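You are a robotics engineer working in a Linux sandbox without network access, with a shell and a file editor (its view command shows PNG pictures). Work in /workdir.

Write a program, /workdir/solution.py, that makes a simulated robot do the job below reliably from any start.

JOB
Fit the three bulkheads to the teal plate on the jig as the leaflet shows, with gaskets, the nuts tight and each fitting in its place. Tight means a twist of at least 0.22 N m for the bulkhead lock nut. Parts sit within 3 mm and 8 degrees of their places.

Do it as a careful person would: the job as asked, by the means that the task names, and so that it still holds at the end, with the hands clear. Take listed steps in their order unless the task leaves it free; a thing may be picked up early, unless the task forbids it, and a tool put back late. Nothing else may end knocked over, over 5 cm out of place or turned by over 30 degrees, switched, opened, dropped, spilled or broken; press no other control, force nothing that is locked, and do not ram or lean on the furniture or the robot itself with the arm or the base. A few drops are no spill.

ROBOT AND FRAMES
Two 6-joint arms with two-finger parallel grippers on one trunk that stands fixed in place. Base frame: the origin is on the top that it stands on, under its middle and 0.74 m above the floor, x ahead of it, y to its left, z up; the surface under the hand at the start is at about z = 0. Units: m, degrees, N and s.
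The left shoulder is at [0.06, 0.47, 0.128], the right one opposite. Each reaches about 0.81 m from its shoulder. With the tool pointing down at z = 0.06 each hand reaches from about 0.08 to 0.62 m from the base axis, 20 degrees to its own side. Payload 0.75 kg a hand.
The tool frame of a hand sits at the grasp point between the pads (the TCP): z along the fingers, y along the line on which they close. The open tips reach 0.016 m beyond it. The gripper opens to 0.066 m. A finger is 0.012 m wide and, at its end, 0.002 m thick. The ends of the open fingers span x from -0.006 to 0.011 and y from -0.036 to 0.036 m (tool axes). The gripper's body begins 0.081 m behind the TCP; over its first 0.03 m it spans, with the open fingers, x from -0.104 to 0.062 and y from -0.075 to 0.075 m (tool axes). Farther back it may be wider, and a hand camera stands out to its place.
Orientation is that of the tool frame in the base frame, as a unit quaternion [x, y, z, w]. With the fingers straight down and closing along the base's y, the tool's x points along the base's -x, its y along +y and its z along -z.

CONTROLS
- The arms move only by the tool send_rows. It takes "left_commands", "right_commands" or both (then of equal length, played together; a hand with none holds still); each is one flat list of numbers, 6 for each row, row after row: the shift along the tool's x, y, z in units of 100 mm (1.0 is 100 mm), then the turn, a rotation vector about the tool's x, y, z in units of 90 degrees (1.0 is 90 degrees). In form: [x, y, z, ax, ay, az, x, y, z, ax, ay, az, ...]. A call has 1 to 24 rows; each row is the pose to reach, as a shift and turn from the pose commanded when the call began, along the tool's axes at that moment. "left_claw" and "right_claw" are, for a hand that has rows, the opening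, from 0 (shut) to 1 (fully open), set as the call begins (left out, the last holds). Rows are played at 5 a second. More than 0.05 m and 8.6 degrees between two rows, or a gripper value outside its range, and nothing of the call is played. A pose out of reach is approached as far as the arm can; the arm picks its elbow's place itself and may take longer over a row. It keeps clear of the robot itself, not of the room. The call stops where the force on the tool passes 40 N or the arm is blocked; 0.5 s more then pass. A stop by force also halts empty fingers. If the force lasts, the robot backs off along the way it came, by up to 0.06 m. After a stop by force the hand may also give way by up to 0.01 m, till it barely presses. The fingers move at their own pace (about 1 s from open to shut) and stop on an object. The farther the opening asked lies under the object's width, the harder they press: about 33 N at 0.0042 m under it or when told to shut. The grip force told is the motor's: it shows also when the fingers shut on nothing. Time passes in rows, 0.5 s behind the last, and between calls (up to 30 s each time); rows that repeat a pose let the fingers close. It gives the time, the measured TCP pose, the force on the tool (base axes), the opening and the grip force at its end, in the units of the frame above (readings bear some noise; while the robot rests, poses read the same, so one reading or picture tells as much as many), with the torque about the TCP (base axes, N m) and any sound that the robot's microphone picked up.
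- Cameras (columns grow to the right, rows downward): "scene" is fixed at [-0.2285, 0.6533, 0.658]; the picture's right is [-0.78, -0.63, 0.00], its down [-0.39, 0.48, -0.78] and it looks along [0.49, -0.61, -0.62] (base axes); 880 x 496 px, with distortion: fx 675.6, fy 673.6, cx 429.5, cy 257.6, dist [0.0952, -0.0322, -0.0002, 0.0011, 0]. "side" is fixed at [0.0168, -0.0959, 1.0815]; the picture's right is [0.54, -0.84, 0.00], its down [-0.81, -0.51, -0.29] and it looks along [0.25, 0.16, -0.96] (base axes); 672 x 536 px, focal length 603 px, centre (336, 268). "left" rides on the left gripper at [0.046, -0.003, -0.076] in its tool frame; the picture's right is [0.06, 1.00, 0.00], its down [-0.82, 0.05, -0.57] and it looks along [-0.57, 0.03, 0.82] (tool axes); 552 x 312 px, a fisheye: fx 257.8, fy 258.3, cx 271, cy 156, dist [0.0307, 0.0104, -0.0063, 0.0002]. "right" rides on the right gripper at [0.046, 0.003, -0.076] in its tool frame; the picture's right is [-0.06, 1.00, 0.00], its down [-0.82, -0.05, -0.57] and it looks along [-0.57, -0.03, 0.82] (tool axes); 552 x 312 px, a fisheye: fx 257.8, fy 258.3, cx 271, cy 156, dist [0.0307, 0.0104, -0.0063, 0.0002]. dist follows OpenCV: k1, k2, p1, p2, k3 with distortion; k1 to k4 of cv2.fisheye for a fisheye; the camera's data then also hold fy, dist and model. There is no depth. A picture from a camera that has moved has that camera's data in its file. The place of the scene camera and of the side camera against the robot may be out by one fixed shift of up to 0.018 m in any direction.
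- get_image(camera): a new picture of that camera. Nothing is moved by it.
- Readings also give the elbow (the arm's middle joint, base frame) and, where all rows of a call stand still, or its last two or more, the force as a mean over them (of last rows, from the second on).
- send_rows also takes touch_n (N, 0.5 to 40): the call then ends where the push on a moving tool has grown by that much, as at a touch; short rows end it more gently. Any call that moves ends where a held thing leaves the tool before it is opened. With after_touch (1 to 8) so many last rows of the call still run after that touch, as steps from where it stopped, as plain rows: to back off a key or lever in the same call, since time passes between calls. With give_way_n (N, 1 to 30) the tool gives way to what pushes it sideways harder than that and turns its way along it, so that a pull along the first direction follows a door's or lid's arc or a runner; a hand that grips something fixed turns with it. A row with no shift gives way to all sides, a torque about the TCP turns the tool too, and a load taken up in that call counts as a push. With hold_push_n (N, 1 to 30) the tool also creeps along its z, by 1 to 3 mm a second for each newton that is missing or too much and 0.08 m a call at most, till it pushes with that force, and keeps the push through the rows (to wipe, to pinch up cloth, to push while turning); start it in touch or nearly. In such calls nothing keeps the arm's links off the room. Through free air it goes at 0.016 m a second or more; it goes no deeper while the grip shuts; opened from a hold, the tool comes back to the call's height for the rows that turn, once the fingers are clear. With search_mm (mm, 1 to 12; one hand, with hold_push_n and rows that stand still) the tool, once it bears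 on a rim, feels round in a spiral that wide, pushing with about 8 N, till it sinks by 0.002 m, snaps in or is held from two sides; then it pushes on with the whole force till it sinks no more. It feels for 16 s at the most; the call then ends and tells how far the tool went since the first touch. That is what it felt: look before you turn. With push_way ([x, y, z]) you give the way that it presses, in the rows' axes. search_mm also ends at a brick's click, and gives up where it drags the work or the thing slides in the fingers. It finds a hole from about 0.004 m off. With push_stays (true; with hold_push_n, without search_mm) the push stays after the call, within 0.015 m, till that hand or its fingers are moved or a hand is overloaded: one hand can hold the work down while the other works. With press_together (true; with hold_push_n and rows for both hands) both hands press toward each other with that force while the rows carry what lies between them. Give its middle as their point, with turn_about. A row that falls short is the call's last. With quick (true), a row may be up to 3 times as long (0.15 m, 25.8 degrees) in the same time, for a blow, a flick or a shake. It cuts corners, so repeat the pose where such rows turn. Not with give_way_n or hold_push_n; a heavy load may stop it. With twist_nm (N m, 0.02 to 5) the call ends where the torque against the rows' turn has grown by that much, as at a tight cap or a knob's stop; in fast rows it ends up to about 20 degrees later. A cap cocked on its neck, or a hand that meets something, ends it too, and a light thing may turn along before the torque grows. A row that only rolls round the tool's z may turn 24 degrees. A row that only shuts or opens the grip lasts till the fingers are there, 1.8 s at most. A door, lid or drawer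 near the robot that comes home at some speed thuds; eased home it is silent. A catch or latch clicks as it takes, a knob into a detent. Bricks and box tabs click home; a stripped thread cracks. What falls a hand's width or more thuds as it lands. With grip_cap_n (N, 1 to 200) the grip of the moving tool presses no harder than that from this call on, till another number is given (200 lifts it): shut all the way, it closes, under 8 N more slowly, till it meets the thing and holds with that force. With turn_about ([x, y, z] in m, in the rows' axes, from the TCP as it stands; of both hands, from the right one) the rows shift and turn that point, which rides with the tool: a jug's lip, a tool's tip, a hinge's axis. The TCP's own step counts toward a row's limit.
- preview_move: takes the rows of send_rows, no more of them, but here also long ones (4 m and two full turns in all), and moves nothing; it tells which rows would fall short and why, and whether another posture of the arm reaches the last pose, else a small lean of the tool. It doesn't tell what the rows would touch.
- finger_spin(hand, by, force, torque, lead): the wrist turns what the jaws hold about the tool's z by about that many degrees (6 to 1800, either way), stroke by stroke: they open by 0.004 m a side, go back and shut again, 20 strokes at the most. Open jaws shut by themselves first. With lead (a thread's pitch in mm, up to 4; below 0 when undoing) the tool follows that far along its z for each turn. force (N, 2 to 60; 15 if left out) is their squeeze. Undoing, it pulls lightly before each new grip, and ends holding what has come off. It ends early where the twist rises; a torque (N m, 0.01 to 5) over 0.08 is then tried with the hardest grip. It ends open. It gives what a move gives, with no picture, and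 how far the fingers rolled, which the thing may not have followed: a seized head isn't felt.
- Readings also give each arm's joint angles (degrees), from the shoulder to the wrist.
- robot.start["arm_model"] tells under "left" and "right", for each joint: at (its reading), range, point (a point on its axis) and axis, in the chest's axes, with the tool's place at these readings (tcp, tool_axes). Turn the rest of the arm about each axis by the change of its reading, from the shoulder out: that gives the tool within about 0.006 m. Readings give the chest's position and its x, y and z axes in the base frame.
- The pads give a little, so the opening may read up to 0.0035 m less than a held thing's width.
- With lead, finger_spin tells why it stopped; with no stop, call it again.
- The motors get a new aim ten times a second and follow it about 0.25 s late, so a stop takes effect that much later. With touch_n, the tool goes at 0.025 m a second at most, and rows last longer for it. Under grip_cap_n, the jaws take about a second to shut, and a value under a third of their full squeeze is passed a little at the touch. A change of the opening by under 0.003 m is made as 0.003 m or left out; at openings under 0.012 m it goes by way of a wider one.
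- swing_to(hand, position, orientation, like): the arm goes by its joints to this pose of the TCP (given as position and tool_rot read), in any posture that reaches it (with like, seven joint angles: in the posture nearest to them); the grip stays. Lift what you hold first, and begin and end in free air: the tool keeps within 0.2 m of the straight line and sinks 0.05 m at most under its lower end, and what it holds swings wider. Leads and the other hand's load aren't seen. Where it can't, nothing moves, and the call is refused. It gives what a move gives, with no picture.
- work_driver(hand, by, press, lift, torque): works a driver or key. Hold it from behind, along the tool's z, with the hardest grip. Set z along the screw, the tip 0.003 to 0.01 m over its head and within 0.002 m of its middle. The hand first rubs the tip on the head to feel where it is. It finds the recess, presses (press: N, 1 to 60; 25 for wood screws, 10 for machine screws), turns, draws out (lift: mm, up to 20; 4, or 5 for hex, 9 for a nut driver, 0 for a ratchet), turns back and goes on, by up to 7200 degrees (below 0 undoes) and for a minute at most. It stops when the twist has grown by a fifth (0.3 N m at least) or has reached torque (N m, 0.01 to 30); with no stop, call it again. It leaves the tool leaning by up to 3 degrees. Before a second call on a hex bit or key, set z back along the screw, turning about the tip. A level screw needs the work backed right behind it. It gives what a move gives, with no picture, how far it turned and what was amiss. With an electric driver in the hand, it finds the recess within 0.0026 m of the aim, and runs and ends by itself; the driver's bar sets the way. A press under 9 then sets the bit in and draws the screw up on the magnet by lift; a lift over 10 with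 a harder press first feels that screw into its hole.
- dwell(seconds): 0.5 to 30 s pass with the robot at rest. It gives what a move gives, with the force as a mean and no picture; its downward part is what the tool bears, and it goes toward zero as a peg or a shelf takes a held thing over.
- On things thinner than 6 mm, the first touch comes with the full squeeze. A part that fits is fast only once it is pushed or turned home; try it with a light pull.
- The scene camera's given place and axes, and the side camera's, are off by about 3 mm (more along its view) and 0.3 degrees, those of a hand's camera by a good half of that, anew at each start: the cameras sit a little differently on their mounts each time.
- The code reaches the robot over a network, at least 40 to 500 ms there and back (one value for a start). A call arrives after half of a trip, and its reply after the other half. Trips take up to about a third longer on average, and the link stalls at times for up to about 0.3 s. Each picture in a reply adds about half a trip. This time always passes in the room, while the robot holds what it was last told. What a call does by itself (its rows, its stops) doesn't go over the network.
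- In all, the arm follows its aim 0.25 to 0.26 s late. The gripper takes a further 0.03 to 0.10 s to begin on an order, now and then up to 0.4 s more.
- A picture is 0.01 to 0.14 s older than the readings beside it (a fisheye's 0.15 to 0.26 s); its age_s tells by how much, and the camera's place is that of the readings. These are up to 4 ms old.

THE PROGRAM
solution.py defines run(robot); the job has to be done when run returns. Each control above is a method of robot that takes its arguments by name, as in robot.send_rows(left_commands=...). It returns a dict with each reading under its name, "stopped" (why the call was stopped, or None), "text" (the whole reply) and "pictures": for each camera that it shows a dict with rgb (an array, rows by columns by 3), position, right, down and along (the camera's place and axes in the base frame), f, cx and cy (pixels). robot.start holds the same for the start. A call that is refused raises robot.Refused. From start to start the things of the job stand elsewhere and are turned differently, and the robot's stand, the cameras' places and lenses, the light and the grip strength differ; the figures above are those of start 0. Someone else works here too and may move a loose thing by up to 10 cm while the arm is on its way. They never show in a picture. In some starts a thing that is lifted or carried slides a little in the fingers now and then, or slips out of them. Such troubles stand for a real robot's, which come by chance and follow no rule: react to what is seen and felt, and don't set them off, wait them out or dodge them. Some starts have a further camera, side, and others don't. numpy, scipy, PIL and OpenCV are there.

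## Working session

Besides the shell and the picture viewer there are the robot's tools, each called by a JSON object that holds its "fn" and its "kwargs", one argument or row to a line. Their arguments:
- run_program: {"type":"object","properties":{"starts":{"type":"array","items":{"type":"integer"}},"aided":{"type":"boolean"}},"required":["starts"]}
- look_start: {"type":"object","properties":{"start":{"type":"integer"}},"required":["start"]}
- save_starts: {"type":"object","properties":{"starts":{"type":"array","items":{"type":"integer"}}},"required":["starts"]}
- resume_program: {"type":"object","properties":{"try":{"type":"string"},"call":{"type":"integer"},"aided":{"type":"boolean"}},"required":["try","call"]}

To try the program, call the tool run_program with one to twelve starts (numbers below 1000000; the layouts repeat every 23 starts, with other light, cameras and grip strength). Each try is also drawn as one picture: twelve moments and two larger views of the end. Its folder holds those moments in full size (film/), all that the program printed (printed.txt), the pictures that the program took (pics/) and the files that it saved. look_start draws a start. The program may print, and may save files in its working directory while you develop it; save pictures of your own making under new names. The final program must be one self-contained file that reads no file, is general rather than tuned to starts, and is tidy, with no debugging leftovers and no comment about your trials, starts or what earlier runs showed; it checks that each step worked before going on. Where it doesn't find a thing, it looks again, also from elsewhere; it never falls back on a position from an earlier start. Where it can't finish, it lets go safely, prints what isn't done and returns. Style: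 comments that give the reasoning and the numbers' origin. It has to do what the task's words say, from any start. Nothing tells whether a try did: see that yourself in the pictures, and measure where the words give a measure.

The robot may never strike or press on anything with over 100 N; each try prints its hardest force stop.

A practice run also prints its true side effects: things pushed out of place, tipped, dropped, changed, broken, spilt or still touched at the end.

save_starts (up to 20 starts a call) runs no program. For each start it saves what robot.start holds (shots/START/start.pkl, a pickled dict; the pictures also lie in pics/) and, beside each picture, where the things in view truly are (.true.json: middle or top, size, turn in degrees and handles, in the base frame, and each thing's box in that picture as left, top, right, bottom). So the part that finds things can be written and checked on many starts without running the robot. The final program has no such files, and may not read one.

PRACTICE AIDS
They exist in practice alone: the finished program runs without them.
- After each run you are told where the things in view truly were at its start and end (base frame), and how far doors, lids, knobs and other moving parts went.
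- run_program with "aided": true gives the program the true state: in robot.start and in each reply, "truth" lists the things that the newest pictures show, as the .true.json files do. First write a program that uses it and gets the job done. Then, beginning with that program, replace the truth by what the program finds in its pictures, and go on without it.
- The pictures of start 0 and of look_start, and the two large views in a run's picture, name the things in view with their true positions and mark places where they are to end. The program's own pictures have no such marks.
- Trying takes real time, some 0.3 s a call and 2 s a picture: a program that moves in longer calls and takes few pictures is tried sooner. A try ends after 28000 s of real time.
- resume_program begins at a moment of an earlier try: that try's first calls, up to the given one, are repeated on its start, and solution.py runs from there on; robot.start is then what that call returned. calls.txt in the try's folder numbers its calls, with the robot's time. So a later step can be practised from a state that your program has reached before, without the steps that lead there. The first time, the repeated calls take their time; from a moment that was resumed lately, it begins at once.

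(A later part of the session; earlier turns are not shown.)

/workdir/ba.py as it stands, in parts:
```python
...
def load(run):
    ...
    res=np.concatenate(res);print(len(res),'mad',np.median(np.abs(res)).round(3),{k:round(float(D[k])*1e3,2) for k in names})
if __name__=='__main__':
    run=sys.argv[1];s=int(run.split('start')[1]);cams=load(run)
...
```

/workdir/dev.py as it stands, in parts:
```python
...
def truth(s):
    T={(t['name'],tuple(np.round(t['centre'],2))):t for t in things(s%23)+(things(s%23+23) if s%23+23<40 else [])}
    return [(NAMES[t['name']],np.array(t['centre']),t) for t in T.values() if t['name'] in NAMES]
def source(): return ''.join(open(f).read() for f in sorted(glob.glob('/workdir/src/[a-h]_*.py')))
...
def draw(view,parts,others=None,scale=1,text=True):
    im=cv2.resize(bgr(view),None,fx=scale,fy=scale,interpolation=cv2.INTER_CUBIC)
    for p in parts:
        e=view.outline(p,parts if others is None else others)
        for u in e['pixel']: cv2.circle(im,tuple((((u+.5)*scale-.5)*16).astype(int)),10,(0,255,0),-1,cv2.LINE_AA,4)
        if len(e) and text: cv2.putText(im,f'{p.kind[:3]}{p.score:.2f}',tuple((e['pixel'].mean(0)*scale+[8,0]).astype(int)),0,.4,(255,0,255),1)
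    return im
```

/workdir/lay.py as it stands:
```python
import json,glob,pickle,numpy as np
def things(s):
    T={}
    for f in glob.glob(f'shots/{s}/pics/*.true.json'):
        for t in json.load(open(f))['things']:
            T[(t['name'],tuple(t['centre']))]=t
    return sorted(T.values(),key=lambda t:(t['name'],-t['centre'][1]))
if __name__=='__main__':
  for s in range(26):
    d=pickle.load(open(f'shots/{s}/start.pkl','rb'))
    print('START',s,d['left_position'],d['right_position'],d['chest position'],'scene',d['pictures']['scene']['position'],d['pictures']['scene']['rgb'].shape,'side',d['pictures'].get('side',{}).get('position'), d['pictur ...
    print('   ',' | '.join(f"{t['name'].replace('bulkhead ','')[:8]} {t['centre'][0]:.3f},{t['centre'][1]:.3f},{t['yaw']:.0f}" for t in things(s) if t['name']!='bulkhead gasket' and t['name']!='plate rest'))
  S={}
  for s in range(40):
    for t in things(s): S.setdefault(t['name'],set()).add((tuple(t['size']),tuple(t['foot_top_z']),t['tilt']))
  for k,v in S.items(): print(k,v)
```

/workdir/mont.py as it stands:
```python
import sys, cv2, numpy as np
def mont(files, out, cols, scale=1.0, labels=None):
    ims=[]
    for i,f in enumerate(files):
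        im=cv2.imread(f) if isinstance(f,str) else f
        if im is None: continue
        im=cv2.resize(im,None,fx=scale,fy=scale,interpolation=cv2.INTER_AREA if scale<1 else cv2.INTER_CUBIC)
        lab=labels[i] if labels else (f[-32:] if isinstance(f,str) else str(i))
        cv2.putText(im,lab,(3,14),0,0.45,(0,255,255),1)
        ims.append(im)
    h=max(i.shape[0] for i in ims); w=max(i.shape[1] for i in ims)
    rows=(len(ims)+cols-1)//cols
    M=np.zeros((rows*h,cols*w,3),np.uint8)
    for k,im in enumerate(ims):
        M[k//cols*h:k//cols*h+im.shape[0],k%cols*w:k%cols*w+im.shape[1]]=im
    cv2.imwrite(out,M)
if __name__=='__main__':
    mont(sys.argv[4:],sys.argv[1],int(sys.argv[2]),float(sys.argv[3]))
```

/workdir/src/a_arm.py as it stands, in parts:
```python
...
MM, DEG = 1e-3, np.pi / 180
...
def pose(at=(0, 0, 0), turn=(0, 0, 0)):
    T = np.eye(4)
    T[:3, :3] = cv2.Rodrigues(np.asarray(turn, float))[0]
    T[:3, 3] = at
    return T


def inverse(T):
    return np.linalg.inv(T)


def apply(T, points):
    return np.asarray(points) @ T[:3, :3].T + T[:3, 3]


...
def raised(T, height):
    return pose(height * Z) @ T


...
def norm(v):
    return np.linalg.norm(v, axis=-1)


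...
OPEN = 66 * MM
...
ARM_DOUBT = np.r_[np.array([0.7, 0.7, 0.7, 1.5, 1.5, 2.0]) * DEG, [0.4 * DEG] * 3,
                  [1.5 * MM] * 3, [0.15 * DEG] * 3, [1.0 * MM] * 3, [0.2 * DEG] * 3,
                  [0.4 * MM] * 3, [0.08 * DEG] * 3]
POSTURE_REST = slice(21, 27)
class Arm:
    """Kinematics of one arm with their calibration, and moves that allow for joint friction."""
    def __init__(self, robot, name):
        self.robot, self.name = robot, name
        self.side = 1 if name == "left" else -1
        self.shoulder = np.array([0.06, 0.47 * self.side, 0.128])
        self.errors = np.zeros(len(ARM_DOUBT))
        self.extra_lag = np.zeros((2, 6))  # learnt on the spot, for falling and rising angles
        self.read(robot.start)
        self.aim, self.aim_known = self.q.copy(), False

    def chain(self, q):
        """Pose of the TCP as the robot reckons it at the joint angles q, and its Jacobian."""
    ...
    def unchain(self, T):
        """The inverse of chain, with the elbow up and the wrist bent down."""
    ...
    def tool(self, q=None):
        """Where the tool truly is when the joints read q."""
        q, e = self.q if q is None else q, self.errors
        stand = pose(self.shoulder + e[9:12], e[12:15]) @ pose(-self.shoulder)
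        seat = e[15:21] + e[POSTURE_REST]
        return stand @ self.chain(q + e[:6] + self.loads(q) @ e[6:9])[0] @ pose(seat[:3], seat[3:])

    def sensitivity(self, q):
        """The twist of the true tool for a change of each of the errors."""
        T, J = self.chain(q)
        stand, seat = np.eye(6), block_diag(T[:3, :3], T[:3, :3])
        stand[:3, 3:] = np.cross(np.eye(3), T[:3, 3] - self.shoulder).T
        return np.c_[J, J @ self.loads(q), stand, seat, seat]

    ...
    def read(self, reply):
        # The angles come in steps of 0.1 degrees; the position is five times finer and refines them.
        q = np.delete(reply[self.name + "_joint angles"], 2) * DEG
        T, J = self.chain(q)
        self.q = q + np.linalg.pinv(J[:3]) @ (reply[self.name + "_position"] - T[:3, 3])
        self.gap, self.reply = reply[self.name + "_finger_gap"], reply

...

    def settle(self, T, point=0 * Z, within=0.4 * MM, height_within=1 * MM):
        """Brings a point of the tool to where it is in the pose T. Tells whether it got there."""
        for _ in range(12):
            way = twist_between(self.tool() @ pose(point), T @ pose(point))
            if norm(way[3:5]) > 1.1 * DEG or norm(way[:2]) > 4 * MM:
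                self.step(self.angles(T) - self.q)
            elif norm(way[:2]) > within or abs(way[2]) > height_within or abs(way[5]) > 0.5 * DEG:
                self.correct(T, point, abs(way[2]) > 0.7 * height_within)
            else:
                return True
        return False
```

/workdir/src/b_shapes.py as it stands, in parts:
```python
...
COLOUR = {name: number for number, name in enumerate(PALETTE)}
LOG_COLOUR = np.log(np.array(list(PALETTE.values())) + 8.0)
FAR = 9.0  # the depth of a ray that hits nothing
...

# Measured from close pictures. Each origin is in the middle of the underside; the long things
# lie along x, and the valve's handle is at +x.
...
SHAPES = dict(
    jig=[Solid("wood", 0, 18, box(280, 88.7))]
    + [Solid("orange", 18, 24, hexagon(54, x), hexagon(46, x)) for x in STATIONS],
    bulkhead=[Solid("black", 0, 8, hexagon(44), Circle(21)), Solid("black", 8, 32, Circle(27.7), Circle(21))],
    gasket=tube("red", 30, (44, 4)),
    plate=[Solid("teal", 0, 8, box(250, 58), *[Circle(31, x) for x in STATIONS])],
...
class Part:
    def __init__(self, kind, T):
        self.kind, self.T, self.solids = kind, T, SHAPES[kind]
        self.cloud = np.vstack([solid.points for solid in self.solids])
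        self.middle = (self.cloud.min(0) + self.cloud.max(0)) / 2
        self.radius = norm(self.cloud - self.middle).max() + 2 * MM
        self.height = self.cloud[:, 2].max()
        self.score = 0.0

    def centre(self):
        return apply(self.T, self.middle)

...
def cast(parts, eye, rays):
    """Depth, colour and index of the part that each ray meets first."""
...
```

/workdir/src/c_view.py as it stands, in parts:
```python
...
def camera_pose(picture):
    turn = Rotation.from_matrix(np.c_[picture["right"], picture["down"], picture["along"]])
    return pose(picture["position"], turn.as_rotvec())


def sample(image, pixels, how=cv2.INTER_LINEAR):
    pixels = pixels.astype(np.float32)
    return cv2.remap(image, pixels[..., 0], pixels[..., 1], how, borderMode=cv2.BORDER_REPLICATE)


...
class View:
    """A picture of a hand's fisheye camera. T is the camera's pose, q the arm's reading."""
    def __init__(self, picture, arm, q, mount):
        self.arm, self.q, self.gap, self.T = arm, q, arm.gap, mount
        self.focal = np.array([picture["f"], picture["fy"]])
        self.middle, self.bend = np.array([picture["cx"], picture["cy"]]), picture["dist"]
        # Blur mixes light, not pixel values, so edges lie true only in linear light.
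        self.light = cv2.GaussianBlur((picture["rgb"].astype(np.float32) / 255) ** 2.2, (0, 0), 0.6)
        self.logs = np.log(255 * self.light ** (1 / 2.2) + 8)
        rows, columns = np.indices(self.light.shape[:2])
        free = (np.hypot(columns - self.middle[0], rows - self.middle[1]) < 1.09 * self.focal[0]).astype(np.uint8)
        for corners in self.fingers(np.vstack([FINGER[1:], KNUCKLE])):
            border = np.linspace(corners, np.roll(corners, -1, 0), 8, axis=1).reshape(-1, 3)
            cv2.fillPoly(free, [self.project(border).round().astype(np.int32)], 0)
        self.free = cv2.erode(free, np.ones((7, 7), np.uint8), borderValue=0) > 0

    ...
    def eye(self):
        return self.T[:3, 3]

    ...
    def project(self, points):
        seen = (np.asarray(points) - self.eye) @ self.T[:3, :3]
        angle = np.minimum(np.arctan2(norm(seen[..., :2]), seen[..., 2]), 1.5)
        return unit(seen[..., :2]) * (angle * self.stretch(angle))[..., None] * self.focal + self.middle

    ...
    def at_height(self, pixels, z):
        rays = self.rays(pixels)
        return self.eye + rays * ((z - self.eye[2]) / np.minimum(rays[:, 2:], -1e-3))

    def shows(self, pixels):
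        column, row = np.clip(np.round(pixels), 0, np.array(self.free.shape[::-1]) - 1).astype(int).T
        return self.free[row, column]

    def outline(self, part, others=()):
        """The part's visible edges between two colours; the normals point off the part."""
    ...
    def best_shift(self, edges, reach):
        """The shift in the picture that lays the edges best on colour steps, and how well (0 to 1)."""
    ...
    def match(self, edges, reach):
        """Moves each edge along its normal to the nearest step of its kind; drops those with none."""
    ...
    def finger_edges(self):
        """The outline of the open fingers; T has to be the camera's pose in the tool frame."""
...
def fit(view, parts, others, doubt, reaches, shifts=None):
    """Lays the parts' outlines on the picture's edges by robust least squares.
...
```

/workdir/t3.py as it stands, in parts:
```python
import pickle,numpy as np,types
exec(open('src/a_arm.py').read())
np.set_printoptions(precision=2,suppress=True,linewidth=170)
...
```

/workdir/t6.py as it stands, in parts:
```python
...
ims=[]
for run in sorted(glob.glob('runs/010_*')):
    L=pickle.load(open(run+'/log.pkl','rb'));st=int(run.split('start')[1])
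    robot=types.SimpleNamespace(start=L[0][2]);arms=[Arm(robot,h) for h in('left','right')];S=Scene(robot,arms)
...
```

```bash
cd /workdir && python - <<'E'
s=open('src/a_arm.py').read()
s=s.replace("""        self.read(robot.start)
""","""        self.held = None  # the part in the fingers
        self.read(robot.start)
""")
s=s.replace("if norm(way[3:5]) > 1.1 * DEG or norm(way[:2]) > 4 * MM:","if norm(way[3:5]) > 1.1 * DEG or norm(way[:2]) > 4 * MM or abs(way[2]) > max(3 * MM, height_within):")
s=s.replace("within=0.4 * MM, height_within=1 * MM","within=0.5 * MM, height_within=1.5 * MM")
open('src/a_arm.py','w').write(s)
E
cat > src/d_scene.py <<'E'


# ---------------------------------------------------------------- what lies where

COUNT = dict(bulkhead=3, gasket=3, plate=1, nut=3, barb=1, pipe=1, valve=1)
FITTINGS = ("valve", "pipe", "barb")  # from left to right, as the leaflet shows them from above
WARM, DARK = ("red", "orange"), ("black", "grey")
# Blobs of these colours hint at these kinds, if their area (square mm) is plausible.
HINTS = {("teal",): dict(plate=(5000, 22000)), ("blue",): dict(pipe=(250, 4000)),
         WARM: dict(gasket=(300, 1600), valve=(25, 900)), ("white",): dict(valve=(150, 4000)),
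         DARK: dict(bulkhead=(700, 5000), nut=(400, 5000), barb=(200, 5000))}
# Heights (mm) of what a thing may lie on: its rest or board, or the table.
LEVELS = dict(gasket=(17, 0), plate=(20, 0))
# Headings to try for a standing part; round ones need one.
HEADINGS = dict(bulkhead=(0, 20, 40), plate=range(0, 180, 6), valve=range(0, 360, 30))
# Other ways to rest, as the axis' angle from upright and a spin about the axis. They follow from
# the shapes: two rims touch the table, or the valve's body and an edge of its handle, or its handle alone.
TOPPLED = dict(pipe=((86.6, 0),), barb=((90, 0), (80, 0), (101, 0)), valve=((90, 67), (90, -67), (90, 0)),
               bulkhead=((108, 0), (180, 0), (180, 30)), nut=((105, 0), (180, 0)))
# The leaflet's ink, by which its stand is found. It is 0.42 m wide, 0.265 m high and leans back by 0.16 m.
INK = np.array([[" .:#".index(mark) for mark in row] for row in (
    " :....:........:::...       ",
    " .     :.   :::   .:.:    . ",
    "       .    :::   ....   .. ",
    "                            ",
    " ####:: ..: .  : .   .###:. ",
    "     .  .::::..::#:: .::##: ",
    "                            ",
    "      ..     .       ...... ",
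    " .   .#:.                   ",
    "               . .          ",
    "  :  .  ..: . .###:: ###### ",
    " :##:#. ::#.:  .::##.:::::: ",
    "          ..:               ",
    "                            ")], np.float32)
TOP = np.mgrid[-0.12:0.62:0.006, -0.75:0.75:0.006, 0:1].reshape(3, -1).T  # a grid over the table


def upright(part):
    return part.T[2, 2] > np.cos(25 * DEG)


def looseness(part):
    """How far (one sigma) a part that lies about may be from where it is thought to be."""
    if part.kind in FITTINGS and upright(part):  # on the table or on the 8 mm board
        return np.array([20 * MM, 20 * MM, 4 * MM, 0.2 * DEG, 0.2 * DEG, 20 * DEG])
    if abs(part.T[2, 2]) < 0.9:
        return np.array([20 * MM, 20 * MM, 2 * MM, 4 * DEG, 4 * DEG, 20 * DEG])
    return np.array([20 * MM, 20 * MM, 0.2 * MM, 0.2 * DEG, 0.2 * DEG, 20 * DEG])


def in_reach_zone(points):
    """The top in front of the robot, without the arms' and the trunk's feet."""
    x, y = points[..., 0], abs(points[..., 1])
    return (-0.12 < x) & (x < 0.62) & (y < 0.75) & (np.hypot(x - 0.06, y - 0.47) > 0.1) & (np.hypot(x, y) > 0.06)


def colours_of(view, names):
    """The pixels whose nearest colour of the palette is one of these, with the table as white."""
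    if view.colours is None:
        rows, columns = np.indices(view.free.shape)[:, ::4, ::4].reshape(2, -1)
        on_top = in_reach_zone(view.at_height(np.c_[columns, rows], 0)) & view.free[rows, columns]
        logs = view.logs[rows, columns][on_top if on_top.sum() > 50 else view.free[rows, columns]]
        table = np.median(logs[logs[:, 2] >= np.percentile(logs[:, 2], 60)], 0)
        off = (view.logs - table + LOG_COLOUR[0]).astype(np.float32)[:, :, None] - LOG_COLOUR.astype(np.float32)
        view.colours = np.where(view.free, ((off ** 2).sum(3) - 2.5 * off.mean(3) ** 2).argmin(2), -1)
    return np.isin(view.colours, [COLOUR[name] for name in names]).astype(np.uint8)


def hull(view, points):
    return cv2.convexHull(view.project(points).round().astype(np.int32))


def find_leaflet(views):
    """Points all over the leaflet's face: slides its ink along each plane that it may stand in."""
    up, across = np.meshgrid(np.linspace(0.965, 0.035, len(INK)), np.arange(0.55, -0.55, -0.015), indexing="ij")
    strip, inks, best = np.stack([0.16 * up, across, 0.265 * up], -1), [], (0, np.zeros((0, 3)))
    for view in views:
        thin = cv2.morphologyEx(view.logs.mean(2), cv2.MORPH_BLACKHAT, np.ones((21, 21), np.uint8))
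        inks.append(cv2.GaussianBlur(np.minimum(thin, 0.7) * view.free, (0, 0), 3).astype(np.float32))
    for x in np.arange(0.3, 0.62, 0.01):
        for heading in np.arange(-24, 25, 3) * DEG:
            points = apply(pose(x * X, heading * Z), strip)
            seen = sum(sample(ink, view.project(points)) for view, ink in zip(views, inks))
            scores = cv2.matchTemplate(seen, INK, cv2.TM_CCOEFF_NORMED)[0]
            if scores.max() > best[0]:
                best = scores.max(), points[:, scores.argmax():scores.argmax() + INK.shape[1]].reshape(-1, 3)
    return best


class Scene:
    """Finds and follows the parts, and calibrates the arms on them as a Kalman filter would."""

    def __init__(self, robot, arms):
        self.robot, self.arms = robot, arms
        self.jig, self.loose, self.built, self.leaflet = None, [], [], np.zeros((0, 3))
        self.votes = np.zeros((3, len(TOP)))  # how often each spot was seen, as wood, and as bare table
        # The filter's state: the errors of both arms, then the pose of the jig.
        self.doubt = np.diag(np.r_[ARM_DOUBT, ARM_DOUBT, 0.05, 0.05, 1e-5, 1e-5, 1e-5, 0.2] ** 2)
        for arm in arms:
            picture = robot.start["pictures"][arm.name]
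            arm.given_mount = arm.mount = inverse(arm.chain(arm.q)[0]) @ camera_pose(picture)
            self.find_mount(View(picture, arm, arm.q, arm.mount))

    def everything(self):
        return ([self.jig] if self.jig else []) + self.built + self.loose + [arm.held for arm in self.arms if arm.held]

    @staticmethod
    def find_mount(view):
        """The camera sits up to some millimetres off its given place; the open fingers tell by how much."""
        arm, shift = view.arm, np.zeros(3)
        if arm.mount is not arm.given_mount or view.gap < OPEN - 1 * MM:
            return
        for reach in (9, 6, 4, 2):
            edges = view.finger_edges()
            found = view.match(edges, reach)
            for _ in range(3):
                misfit, slope = view.misfit(found["own"], found)
                weighted = slope.T / (1 + (3 * misfit / reach) ** 2)
                shift += np.linalg.solve(weighted @ slope + np.eye(3) / 0.005 ** 2, weighted @ misfit)
                view.T = pose(shift) @ arm.given_mount
        view.dbg = (len(found), (abs(misfit) < 0.5).sum(), shift * 1e3)
        if (abs(misfit) < 0.5).sum() > 0.75 * len(edges):
            arm.mount = view.T

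    def photo(self, arm):
        picture = self.robot.get_image(camera=arm.name)["pictures"][arm.name]
        view = View(picture, arm, arm.unchain(camera_pose(picture) @ inverse(arm.given_mount)), arm.mount)
        self.find_mount(view)
        self.place(view)
        return view

    def block(self, arm):
        return np.arange(len(ARM_DOUBT)) + self.arms.index(arm) * len(ARM_DOUBT)

    def place(self, view):
        """Gives the view its pose, and forgets the part of the arm's error that was another posture's."""
        arm, rest = view.arm, self.block(view.arm)[POSTURE_REST]
        arm.errors[POSTURE_REST] = self.doubt[rest] = self.doubt[:, rest] = 0
        self.doubt[rest, rest] = ARM_DOUBT[POSTURE_REST] ** 2
        view.T = arm.tool(view.q) @ arm.mount

    def influence(self, view):
        """How the twists of the camera and of the jig depend on the filter's state."""
        lever = np.eye(6)
        lever[:3, 3:] = np.cross(np.eye(3), view.T[:3, :3] @ -inverse(view.arm.mount)[:3, 3]).T
        G = np.zeros((12, len(self.doubt)))
        G[:6, self.block(view.arm)], G[6:, -6:] = lever @ view.arm.sensitivity(view.q), np.eye(6)
        return G

    def keep(self, G, before, twists, after):
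        """Hands what a fit found out about the camera and the jig on to the filter's state."""
        gain = self.doubt @ G.T @ np.linalg.inv(before)
        self.doubt -= gain @ (before - after) @ gain.T
        self.doubt = (self.doubt + self.doubt.T) / 2
        for arm in self.arms:
            arm.errors += gain[self.block(arm)] @ twists

    def calibrate(self, view):
        """Learns from the jig, if the view shows enough of it. Tells whether it did."""
        jig, camera, G = self.jig, view.T, self.influence(view)
        before, edges, T = G @ self.doubt @ G.T, view.outline(jig, self.everything()), jig.T
        if len(edges) < 60:
            return False
        spread = np.sqrt(np.trace(before[3:6, 3:6]) + np.trace(before[6:9, 6:9]) / norm(jig.centre() - view.eye) ** 2)
        shift, _ = view.best_shift(edges, np.clip(3 * spread * view.focal[0], 4, 30))
        twists, after = fit(view, [jig], self.everything(), before, (6, 4, 2, 2), [shift])
        if jig.score < 0.55:
            jig.T, view.T = T, camera
            return False
        self.keep(G, before, twists, after)
        return True

    def learn(self, view, parts):
        """Fits the camera and the given loose parts together and keeps what that tells."""
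        G = self.influence(view)[:6]
        before = G @ self.doubt @ G.T
        doubt = block_diag(before, *[np.diag(looseness(part) ** 2) for part in parts])
        twists, after = fit(view, parts, self.everything(), doubt, (3, 2))
        self.keep(G, before, twists[:6], after[:6, :6])

    def trial(self, view, part, reach, doubt=None):
        """Moves one part to where the picture shows it, if that is within so many pixels, and scores it."""
        G, camera, others = self.influence(view)[:6], view.T, self.everything()
        edges, part.score = view.outline(part, others), 0.0
        if len(edges) >= 12:
            doubt = block_diag(G @ self.doubt @ G.T, np.diag((looseness(part) if doubt is None else doubt) ** 2))
            fit(view, [part], others, doubt, (5, 3, 2), [view.best_shift(edges, reach)[0]])
        view.T = camera
        return part.score

    def blobs(self, view, colours):
        """Middle (pixels) and area (square mm) of the patches of these colours that nothing known explains."""
        mask, numbers = colours_of(view, colours), [COLOUR[name] for name in colours]
        for part in self.everything():
            if any(solid.colour in numbers for solid in part.solids):
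                cv2.fillConvexPoly(mask, hull(view, part.points()), 0)
                cv2.polylines(mask, [hull(view, part.points())], True, 0, 5)
        _, _, stats, middles = cv2.connectedComponentsWithStats(mask)
        for pixels, middle in zip(stats[1:, cv2.CC_STAT_AREA], middles[1:]):
            spot = view.at_height(middle, 0.015)[0]
            distance = norm(spot - view.eye)
            printed = len(self.leaflet) and cv2.pointPolygonTest(hull(view, self.leaflet), tuple(middle), False) > 0
            if pixels >= 10 and in_reach_zone(spot) and distance < 0.55 and not printed:
                yield middle, pixels * (distance / view.focal[0] / MM) ** 2

    @staticmethod
    def guesses(view, kind, colours, middle, toppled):
        """The part in each of its resting poses, with its coloured piece at the blob's middle."""
        if toppled:
            rests = [pose(turn=heading * DEG * Z) @ pose(turn=tilt * DEG * Y) @ pose(turn=spin * DEG * Z)
                     for tilt, spin in TOPPLED.get(kind, ()) for heading in range(0, 360 if tilt < 180 else 1, 20)]
        else:
            rests = [pose(turn=heading * DEG * Z) for heading in HEADINGS.get(kind, (0,))]
        coloured = np.vstack([solid.points for solid in SHAPES[kind] if solid.colour in [COLOUR[name] for name in colours]])
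        for rest in rests:
            for level in LEVELS.get(kind, (0,)):
                part = Part(kind, rest)
                part.T = raised(rest, level * MM - part.points()[:, 2].min())
                anchor = apply(part.T, (coloured.min(0) + coloured.max(0)) / 2)
                part.T = pose(view.at_height(middle, anchor[2])[0] - anchor) @ part.T
                yield part

    def best_of(self, view, guesses, share=0.8):
        """The guess that fits the picture best, of those with such a share of them in sight."""
        ranked = []
        for part in guesses:
            if view.shows(view.project(part.points())).mean() > share:
                edges = view.outline(part)
                if len(edges) >= 20:
                    ranked.append((view.best_shift(edges, view.pixels(part, 12 * MM))[1], part))
        best = [part for rating, part in sorted(ranked, key=lambda entry: -entry[0])[:3] if rating > 0.35]
        return max(best, key=lambda part: self.trial(view, part, view.pixels(part, 12 * MM)), default=None)

    def find_jig(self, view):
        """Any ring of the pockets' size may be any of the three; the jig lies about across the robot."""
        rings = [view.at_height(middle, 24 * MM)[0] * [1, 1, 0] for middle, area in self.blobs(view, WARM) if 150 < area < 2000]
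        jig = self.best_of(view, (Part("jig", pose(ring, heading * DEG * Z) @ pose(x * MM * X))
                                  for ring in rings for x in STATIONS for heading in range(-114, -65, 6)), 0.7)
        self.jig = jig if jig and jig.score > 0.7 else None

    def in_sight(self, view, part):
        return (norm(part.centre() - view.eye) < 0.5 and view.shows(view.project(part.points())).mean() > 0.8
                and len(view.outline(part, self.everything())) > 0.8 * len(view.outline(part)))

    def notice(self, view):
        """Follows the loose parts that the view should show, drops those that are gone and adds new ones."""
        for part in [part for part in self.loose if self.in_sight(view, part)]:
            self.loose.remove(part)
            again = Part(part.kind, part.T)
            if self.trial(view, again, view.pixels(part, 12 * MM)) > again.fair / 2:
                self.loose.append(max(part, again.seen_in(view), key=Part.worth))
        for toppled in (False, True):
            for colours, kinds in HINTS.items():
                for middle, area in list(self.blobs(view, colours)):
                    part = self.best_of(view, (guess for kind, (least, most) in kinds.items() if least < area < most
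                                               for guess in self.guesses(view, kind, colours, middle, toppled)))
                    if part and part.score > part.fair:
                        self.add(part.seen_in(view))

    def add(self, part):
        """Of two parts on one spot only the better seen one is real."""
        rivals = [other for other in self.loose if norm((other.centre() - part.centre())[:2]) < 35 * MM]
        if all(other.worth() < part.worth() for other in rivals):
            self.loose = [other for other in self.loose if other not in rivals] + [part]

    def vote(self, view):
        pixels = view.project(raised(np.eye(4), 8 * MM)[:3, 3] + TOP)
        seen = np.nonzero(view.shows(pixels) & (norm(TOP - view.eye) < 0.5))[0]
        column, row = pixels[seen].round().astype(int).T
        self.votes[:, seen] += [np.ones(len(seen)), colours_of(view, ["wood"])[row, column],
                                colours_of(view, ["table", "white", "shade"])[row, column]]
E
python - <<'E'
s=open('/workdir/src/b_shapes.py').read()
s=s.replace("""        self.score = 0.0

""","""        # The share of its outline that a picture bore out, and what is fair: white hardly shows on the table.
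        self.score, self.fair, self.distance = 0.0, 0.55 if kind == "valve" else 0.7, FAR

    def seen_in(self, view):
        self.distance = norm(self.centre() - view.eye)
        return self

    def worth(self):
        \"\"\"A near picture tells more than a far one.\"\"\"
        return self.score - self.fair - self.distance

""")
open('/workdir/src/b_shapes.py','w').write(s)
s=open('/workdir/src/c_view.py').read()
s=s.replace("self.arm, self.q, self.gap, self.T = arm, q, arm.gap, mount","self.arm, self.q, self.gap, self.T, self.colours = arm, q, arm.gap, mount, None")
s=s.replace("""    def shows(self, pixels):""","""    def pixels(self, part, length):
        \"\"\"How long a length looks at the part, within what is worth searching.\"\"\"
        return np.clip(length * self.focal[0] / norm(part.centre() - self.eye), 5, 24)

    def shows(self, pixels):""")
open('/workdir/src/c_view.py','w').write(s)
E
cat > t5.py <<'E'
from dev import *
exec(source())
def report(S,st):
    T=[(k,c,t) for k,c,t in truth(st) if k in COUNT];used=set();out=[]
    for p in sorted(S.loose,key=lambda p:p.kind):
        d=[norm((c-p.centre())[:2]) if k==p.kind else 9 for k,c,t in T];i=int(np.argmin(d))
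        if d[i]<.025: used.add(i);out.append(f'{p.kind[:3]}{"" if upright(p) else "_"} {d[i]*1e3:.0f}/{p.score:.2f}')
        else: out.append(f'FALSE {p.kind}{"" if upright(p) else "_"}{p.centre()[:2]}/{p.score:.2f}')
    print('  ',', '.join(out),'| MISSED',[(k,c[:2]) for i,(k,c,t) in enumerate(T) if i not in used])
if __name__=='__main__':
  for run in sorted(glob.glob('runs/010_*')):
    L=pickle.load(open(run+'/log.pkl','rb'));st=int(run.split('start')[1])
    if sys.argv[1:] and str(st) not in sys.argv[1:]: continue
    robot=types.SimpleNamespace(start=L[0][2]);arms=[Arm(robot,h) for h in('left','right')];S=Scene(robot,arms);V=[];t0=time.time();out=[]
    for _,h,r,q,gap in L[1:]:
        a=arms[h=='right'];a.q=q;a.gap=gap;robot.get_image=lambda camera:r
        v=S.photo(a);V.append(v)
        if hasattr(v,'dbg') and h=='right' and len(V)<10: print(h,v.dbg)
    for v in V:
        if not S.jig: S.place(v);S.find_jig(v)
    for v in V:
        S.jig.score=0;S.place(v);ok=S.calibrate(v);out.append(f'{S.jig.score:.2f}')
    for v in V: S.place(v)
    t1=time.time();sc,S.leaflet=find_leaflet(V);t2=time.time()
    t=[c for k,c,t in truth(st) if k=='leaflet']
    print(st,' '.join(out),S.jig.T[:2,3]*1e3,'leaf',round(sc,2),(S.leaflet.mean(0)-t[0]+.0165*X)*1e3 if t else '')
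    for v in V: S.place(v);S.notice(v);S.vote(v)
    report(S,st);print('   t',round(t1-t0),round(t2-t1),round(time.time()-t2))
    mont([draw(v,[S.jig]+S.loose) for v in V],f'v/s{st}.png',4,.85)
E
(OMP_NUM_THREADS=1 python t5.py 1 2 3 7 > o1.txt 2>&1 & OMP_NUM_THREADS=1 python t5.py 9 12 15 17 > o2.txt 2>&1; wait); cat o1.txt o2.txt
```

```text
right (59, np.int64(44), array([ 1.91,  0.2 , -2.9 ]))
right (59, np.int64(34), array([ 1.92,  0.23, -3.15]))
1 0.00 0.91 0.69 0.89 0.94 0.88 0.00 0.00 0.81 0.61 0.83 0.92 0.81 0.00 [163.44   1.03] leaf 0.82 [ 5.02  7.17 -0.5 ]
   bar 8/0.96, bul 5/1.00, FALSE bulkhead[0.19 0.25]/0.84, bul 5/1.00, bul 5/1.00, gas 5/0.86, gas 5/0.87, gas 6/0.88, nut 8/0.97, nut 6/0.79, nut 8/0.96, FALSE pipe_[ 0.15 -0.39]/0.72, pla 3/0.94, val 6/0.66 | MISSED [('pipe', array([ 0.13, -0.36]))]
   t 2 1 12
2 0.00 0.86 0.82 0.88 0.97 0.91 0.00 0.00 0.85 0.77 0.81 0.97 0.79 0.00 [203.36  -2.53] leaf 0.75 [-2.61 -4.64 -0.5 ]
   FALSE barb_[ 0.24 -0.09]/0.73, FALSE barb_[0.25 0.19]/0.72, bar 6/0.98, bul 3/1.00, bul 5/1.00, bul 3/1.00, gas 5/0.94, gas 6/0.90, gas 5/0.95, nut 6/1.00, nut 7/0.96, pip 6/0.97, pla 4/0.84, val 2/0.66 | MISSED [('nut', array([-0.02, -0.22]))]
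   t 2 1 12
3 0.00 0.88 0.80 0.90 0.96 0.85 0.00 0.00 0.87 0.82 0.78 0.95 0.86 0.00 [210.59  -0.73] leaf 0.78 [-0.5 -1.5 -0.5]
   bar 9/0.80, bul 2/1.00, bul 3/0.74, bul 2/1.00, gas 4/0.91, gas 4/0.91, gas 3/0.99, nut 4/1.00, nut 4/0.95, nut 4/0.91, pip 4/1.00, pla 3/0.70 | MISSED [('valve', array([ 0.07, -0.34]))]
   t 2 1 11
7 0.00 0.87 0.87 0.89 0.00 0.93 0.00 0.00 0.86 0.72 0.88 0.89 0.86 0.00 [ 212.73 -153.55] leaf 0.74 [10.35 -7.3  -0.5 ]
   FALSE barb[0.29 0.2 ]/0.80, bar 5/0.79, bul 8/1.00, bul 9/1.00, bul 10/1.00, gas 6/0.95, gas 6/1.00, gas 6/0.91, nut 5/1.00, nut 5/1.00, nut 4/0.92, pip 8/1.00, pla 13/0.93, val 20/0.72 | MISSED []
   t 5 1 11
12 0.00 0.96 0.93 0.86 0.00 0.87 0.00 0.00 0.84 0.70 0.88 0.96 0.76 0.00 [ 208.99 -152.3 ] leaf 0.81 [ 8.03 -4.55 -0.5 ]
   FALSE barb_[0.05 0.37]/0.73, bar 2/0.97, bul 4/1.00, bul 4/1.00, bul 4/0.98, gas 3/0.95, gas 2/0.91, gas 3/0.91, nut 2/1.00, nut 2/1.00, nut 2/1.00, pip 6/1.00, pla 2/0.88, val 2/0.75 | MISSED []
   t 2 1 15
15 0.00 0.85 0.82 0.94 0.94 0.91 0.00 0.00 0.88 0.74 0.85 0.74 0.87 0.00 [200.1  -53.04] leaf 0.63 
   FALSE barb_[0.5  0.08]/0.72, bar 9/0.96, bul 7/1.00, bul 6/1.00, bul 6/1.00, gas 8/0.88, gas 8/0.97, gas 9/0.96, nut 9/0.97, nut 9/0.95, nut 10/0.99, pip_ 10/0.96, pla 12/0.74, val 9/0.73 | MISSED []
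   t 2 1 12
17 0.00 0.86 0.79 0.85 0.89 0.85 0.00 0.00 0.80 0.79 0.77 0.83 0.81 0.00 [214.94  51.97] leaf 0.76 [ 6.29 11.22 -0.5 ]
   bar 8/1.00, bul 6/1.00, bul 7/1.00, FALSE bulkhead[0.31 0.22]/0.88, bul 7/1.00, gas 7/0.92, gas 8/0.94, gas 9/0.87, nut 11/0.95, nut 9/0.95, nut 9/1.00, pla 7/0.86, val 9/0.78 | MISSED [('pipe', array([ 0.25, -0.25]))]
   t 2 1 13
9 0.00 0.86 0.78 0.89 0.96 0.82 0.00 0.00 0.81 0.77 0.80 0.95 0.89 0.00 [211.44  53.36] leaf 0.78 [ 0.55  8.56 -0.5 ]
   FALSE barb_[ 0.06 -0.37]/0.73, bar 9/1.00, bul 6/1.00, bul 2/1.00, bul 1/0.84, gas 7/0.89, gas 6/0.88, gas 8/0.86, FALSE nut[0.27 0.32]/0.71, nut 8/0.99, nut 12/0.96, nut 10/1.00, pip 10/1.00, pla 5/0.84, val_ 9/0.59 | MISSED []
   t 2 1 13
```

View /workdir/v/s2.png

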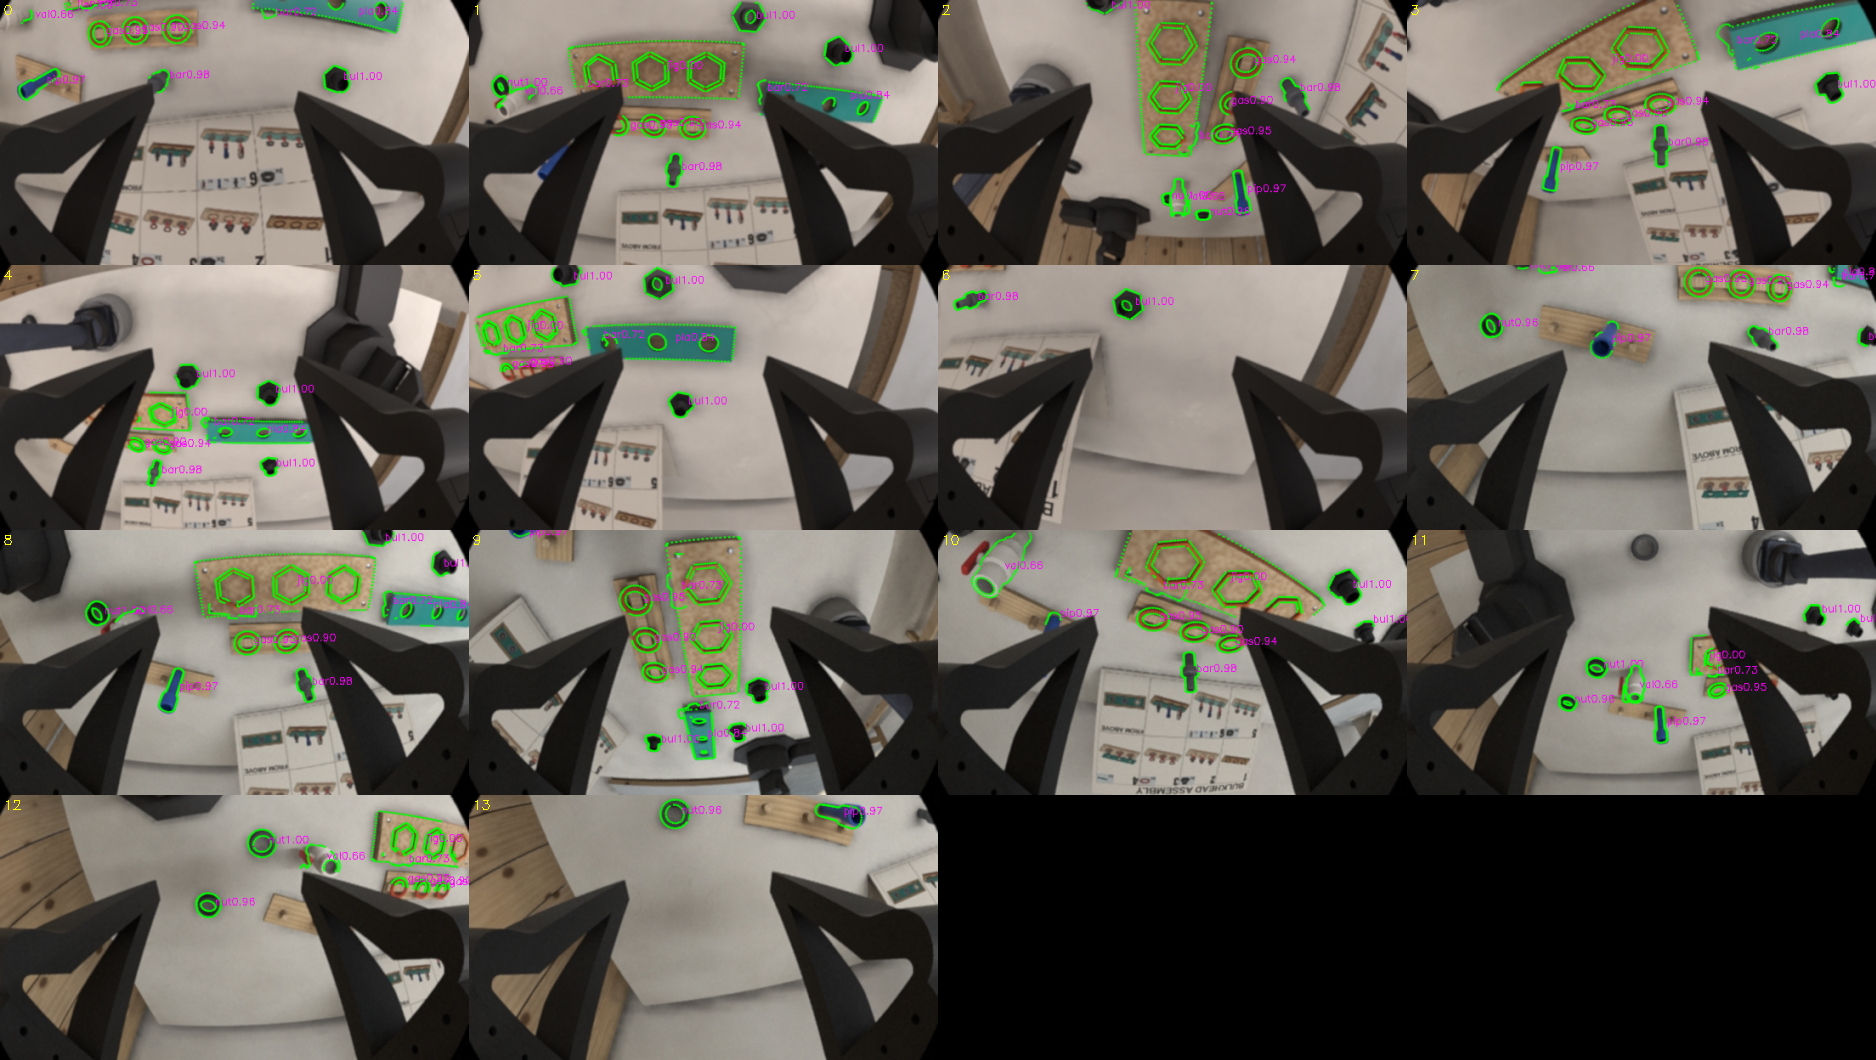

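```bash
cd /workdir && python - <<'E'
s=open('src/d_scene.py').read()
s=s.replace('''def hull(view, points):''','''def filled(view, part, others):
    """The share of the part's face that is in sight and has about its colour."""
    left, top, width, height = cv2.boundingRect(hull(view, part.points()))
    step = int(np.sqrt(width * height) / 30) + 1
    pixels = np.mgrid[left:left + width:step, top:top + height:step].reshape(2, -1).T
    pixels = pixels[view.shows(pixels)]
    rays = view.rays(pixels)
    depth, colour, who = cast([part], view.eye, rays)
    clear, good = depth < cast(others, view.eye, rays)[0] + 5 * MM, np.zeros(len(pixels), bool)
    for name, alike in ALIKE.items():
        good |= (colour == COLOUR[name]) & (colours_of(view, alike)[pixels[:, 1], pixels[:, 0]] > 0)
    return (good & clear).sum() / max((who == 0).sum(), 1)


def hull(view, points):''')
s=s.replace('''# Heights (mm) of what''','''# What a colour may pass for in gloss or shadow.
ALIKE = dict(black=DARK + ("shade",), grey=DARK + ("shade",), blue=DARK + ("blue",), red=WARM, teal=("teal",),
             white=("white", "table", "shade"), shade=DARK + ("white", "table", "shade"))
# Heights (mm) of what''')
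s=s.replace("""                    if part and part.score > part.fair:
""","""                    if part: DBG.append((part,filled(view, part, [self.jig] + self.built),view))
                    if part and part.score > part.fair and filled(view, part, [self.jig] + self.built) > 0.7:
""")
s+="DBG=[]\n"
open('src/d_scene.py','w').write(s)
s=open('t5.py').read()
s=s.replace("    mont([draw","""    T=[(k,c,t) for k,c,t in truth(st) if k in COUNT]
    pickle.dump([(st,V.index(v),p.kind,upright(p),p.score,f,p.centre(),min(norm((c-p.centre())[:2]) for k,c,t in T if k==p.kind)) for p,f,v in DBG],open(run+'/dbg.pkl','wb'));DBG.clear()
    mont([draw""")
open('t5.py','w').write(s)
E
(OMP_NUM_THREADS=1 python t5.py 1 2 3 7 > o1.txt 2>&1 & OMP_NUM_THREADS=1 python t5.py 9 12 15 17 > o2.txt 2>&1; wait); cat o1.txt o2.txt | grep -o "FALSE[^,]*\|MISSED.*\|Error.*"; python - <<'E'
import pickle,glob,numpy as np
D=sum([pickle.load(open(f,'rb')) for f in glob.glob('/workdir/runs/010_*/dbg.pkl')],[])
for k in ('bulkhead','nut','barb','pipe','valve','gasket','plate'):
    print(k,'true',' '.join(f"{'' if d[3] else '_'}{d[4]*100:.0f}/{d[5]*100:.0f}" for d in D if d[2]==k and d[7]<.025))
    print(k,'false',' '.join(f"{'' if d[3] else '_'}{d[4]*100:.0f}/{d[5]*100:.0f}" for d in D if d[2]==k and d[7]>=.025 and d[4]>.5))
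E
```

```text
FALSE pipe_[ 0.15 -0.39]/0.72
MISSED [('pipe', array([ 0.13, -0.36]))]
MISSED [('nut', array([-0.02, -0.22]))]
MISSED [('valve', array([ 0.07, -0.34]))]
FALSE barb[0.29 0.2 ]/0.80
MISSED []
FALSE barb_[0.05 0.37]/0.73
MISSED []
FALSE barb_[0.5  0.08]/0.72
MISSED []
MISSED [('pipe', array([ 0.25, -0.25]))]
FALSE barb_[ 0.06 -0.37]/0.73
MISSED []
bulkhead true 92/100 100/100 91/100 100/100 88/100 79/100 100/100 76/100 100/100 81/100 100/100 80/100 100/100 100/100 74/100 96/100 100/100 100/100 83/100 100/100 84/100 84/100 87/100 100/99
bulkhead false _66/42 88/41 61/100 84/44
nut true 99/100 97/100 92/100 100/100 91/100 100/100 83/100 96/100 68/100 _69/99 100/100 99/100 100/100 100/100 100/100 100/100 100/100 100/100 100/100 100/100 100/100 89/100 99/100 _80/97 _83/94 79/91 96/100
nut false _55/45 _66/37 _84/61 _54/36 _58/41 63/100 71/44 _63/30 _68/41
barb true 38/100 _46/100 85/100 79/100 97/100 100/100 100/100 89/100 97/100 98/100 96/100
barb false 80/95 91/94 53/30 _53/26 _57/75 _100/98 _54/20 _72/100 _55/26 _78/21 _73/51 _52/16 _100/100 _52/63 _72/53 _65/75 59/35 _72/38 _55/43 _69/26 52/52 _51/52 _61/26 57/16 _58/50 _58/39 _53/50 _67/43 _68/63 _62/41 _53/52 _80/100 _55/62 _64/29 _58/99 _62/30 _71/28 _53/13 _54/61 _73/99 _65/74 _53/28 _53/65 _55/31 _73/100 _83/79 _69/46 _67/55 _51/98 _54/80 _61/54 _62/12 _60/100
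pipe true 100/95 14/66 _96/100 97/98 56/98 100/97 99/97 100/99
pipe false _90/99 _72/82 _69/83
valve true 72/94 36/31 _34/45 77/96 66/100 80/94 _47/96 83/96 75/91 _64/89 66/95
valve false _55/13 _55/2 _64/17 _59/0 _61/25 _53/13
gasket true 82/76 87/83 86/72 81/73 97/84 87/79 73/79 94/75 90/78 84/74 92/76 94/76 88/76 91/81 91/76 87/80 88/65 84/66 84/61 84/66 79/60 72/57 87/69 90/73 100/82 78/79 88/82 89/77 81/82 88/76 86/82 88/72
gasket false 60/49
plate true 93/90 59/82 62/86 74/85 60/89 84/91 86/90 70/85 87/88 68/84 84/90 82/87
plate false 71/92
```

```bash
cd /workdir && python - <<'E'
from dev import *
def tile(s,i):
    im=cv2.imread(f'v/s{s}.png');h,w=im.shape[0]//4,im.shape[1]//4;return im[i//4*h:i//4*h+h,i%4*w:i%4*w+w]
mont([tile(1,8),tile(1,11),tile(1,12),tile(3,8),tile(3,11),tile(3,12),tile(17,7),tile(17,8),tile(17,12),tile(7,1),tile(7,5),tile(12,4)],'v/a.png',3,1.2)
import pickle,glob
D=sum([pickle.load(open(f,'rb')) for f in glob.glob('/workdir/runs/010_*/dbg.pkl')],[])
for d in D:
    if d[7]>.025 and d[4]>.7 and d[5]>.7: print(d[:4],round(d[4],2),d[6])
E
```

```text
(7, 0, 'barb', np.True_) 0.8 [0.29 0.2  0.04]
(7, 0, 'barb', np.True_) 0.91 [0.31 0.11 0.04]
(15, 0, 'barb', np.False_) 1.0 [ 0.39 -0.16  0.03]
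(15, 6, 'barb', np.False_) 0.72 [0.5  0.08 0.02]
(2, 2, 'barb', np.False_) 1.0 [-0.01 -0.2   0.02]
(17, 1, 'pipe', np.False_) 0.9 [ 0.27 -0.29  0.02]
(12, 3, 'barb', np.False_) 0.8 [ 0.05 -0.37  0.02]
(12, 10, 'barb', np.False_) 0.73 [0.05 0.37 0.02]
(9, 1, 'plate', np.True_) 0.71 [0.26 0.43 0.  ]
(9, 3, 'barb', np.False_) 0.73 [ 0.06 -0.37  0.02]
(9, 4, 'barb', np.False_) 0.83 [0.25 0.43 0.02]
(1, 3, 'pipe', np.False_) 0.72 [ 0.15 -0.39  0.01]
```

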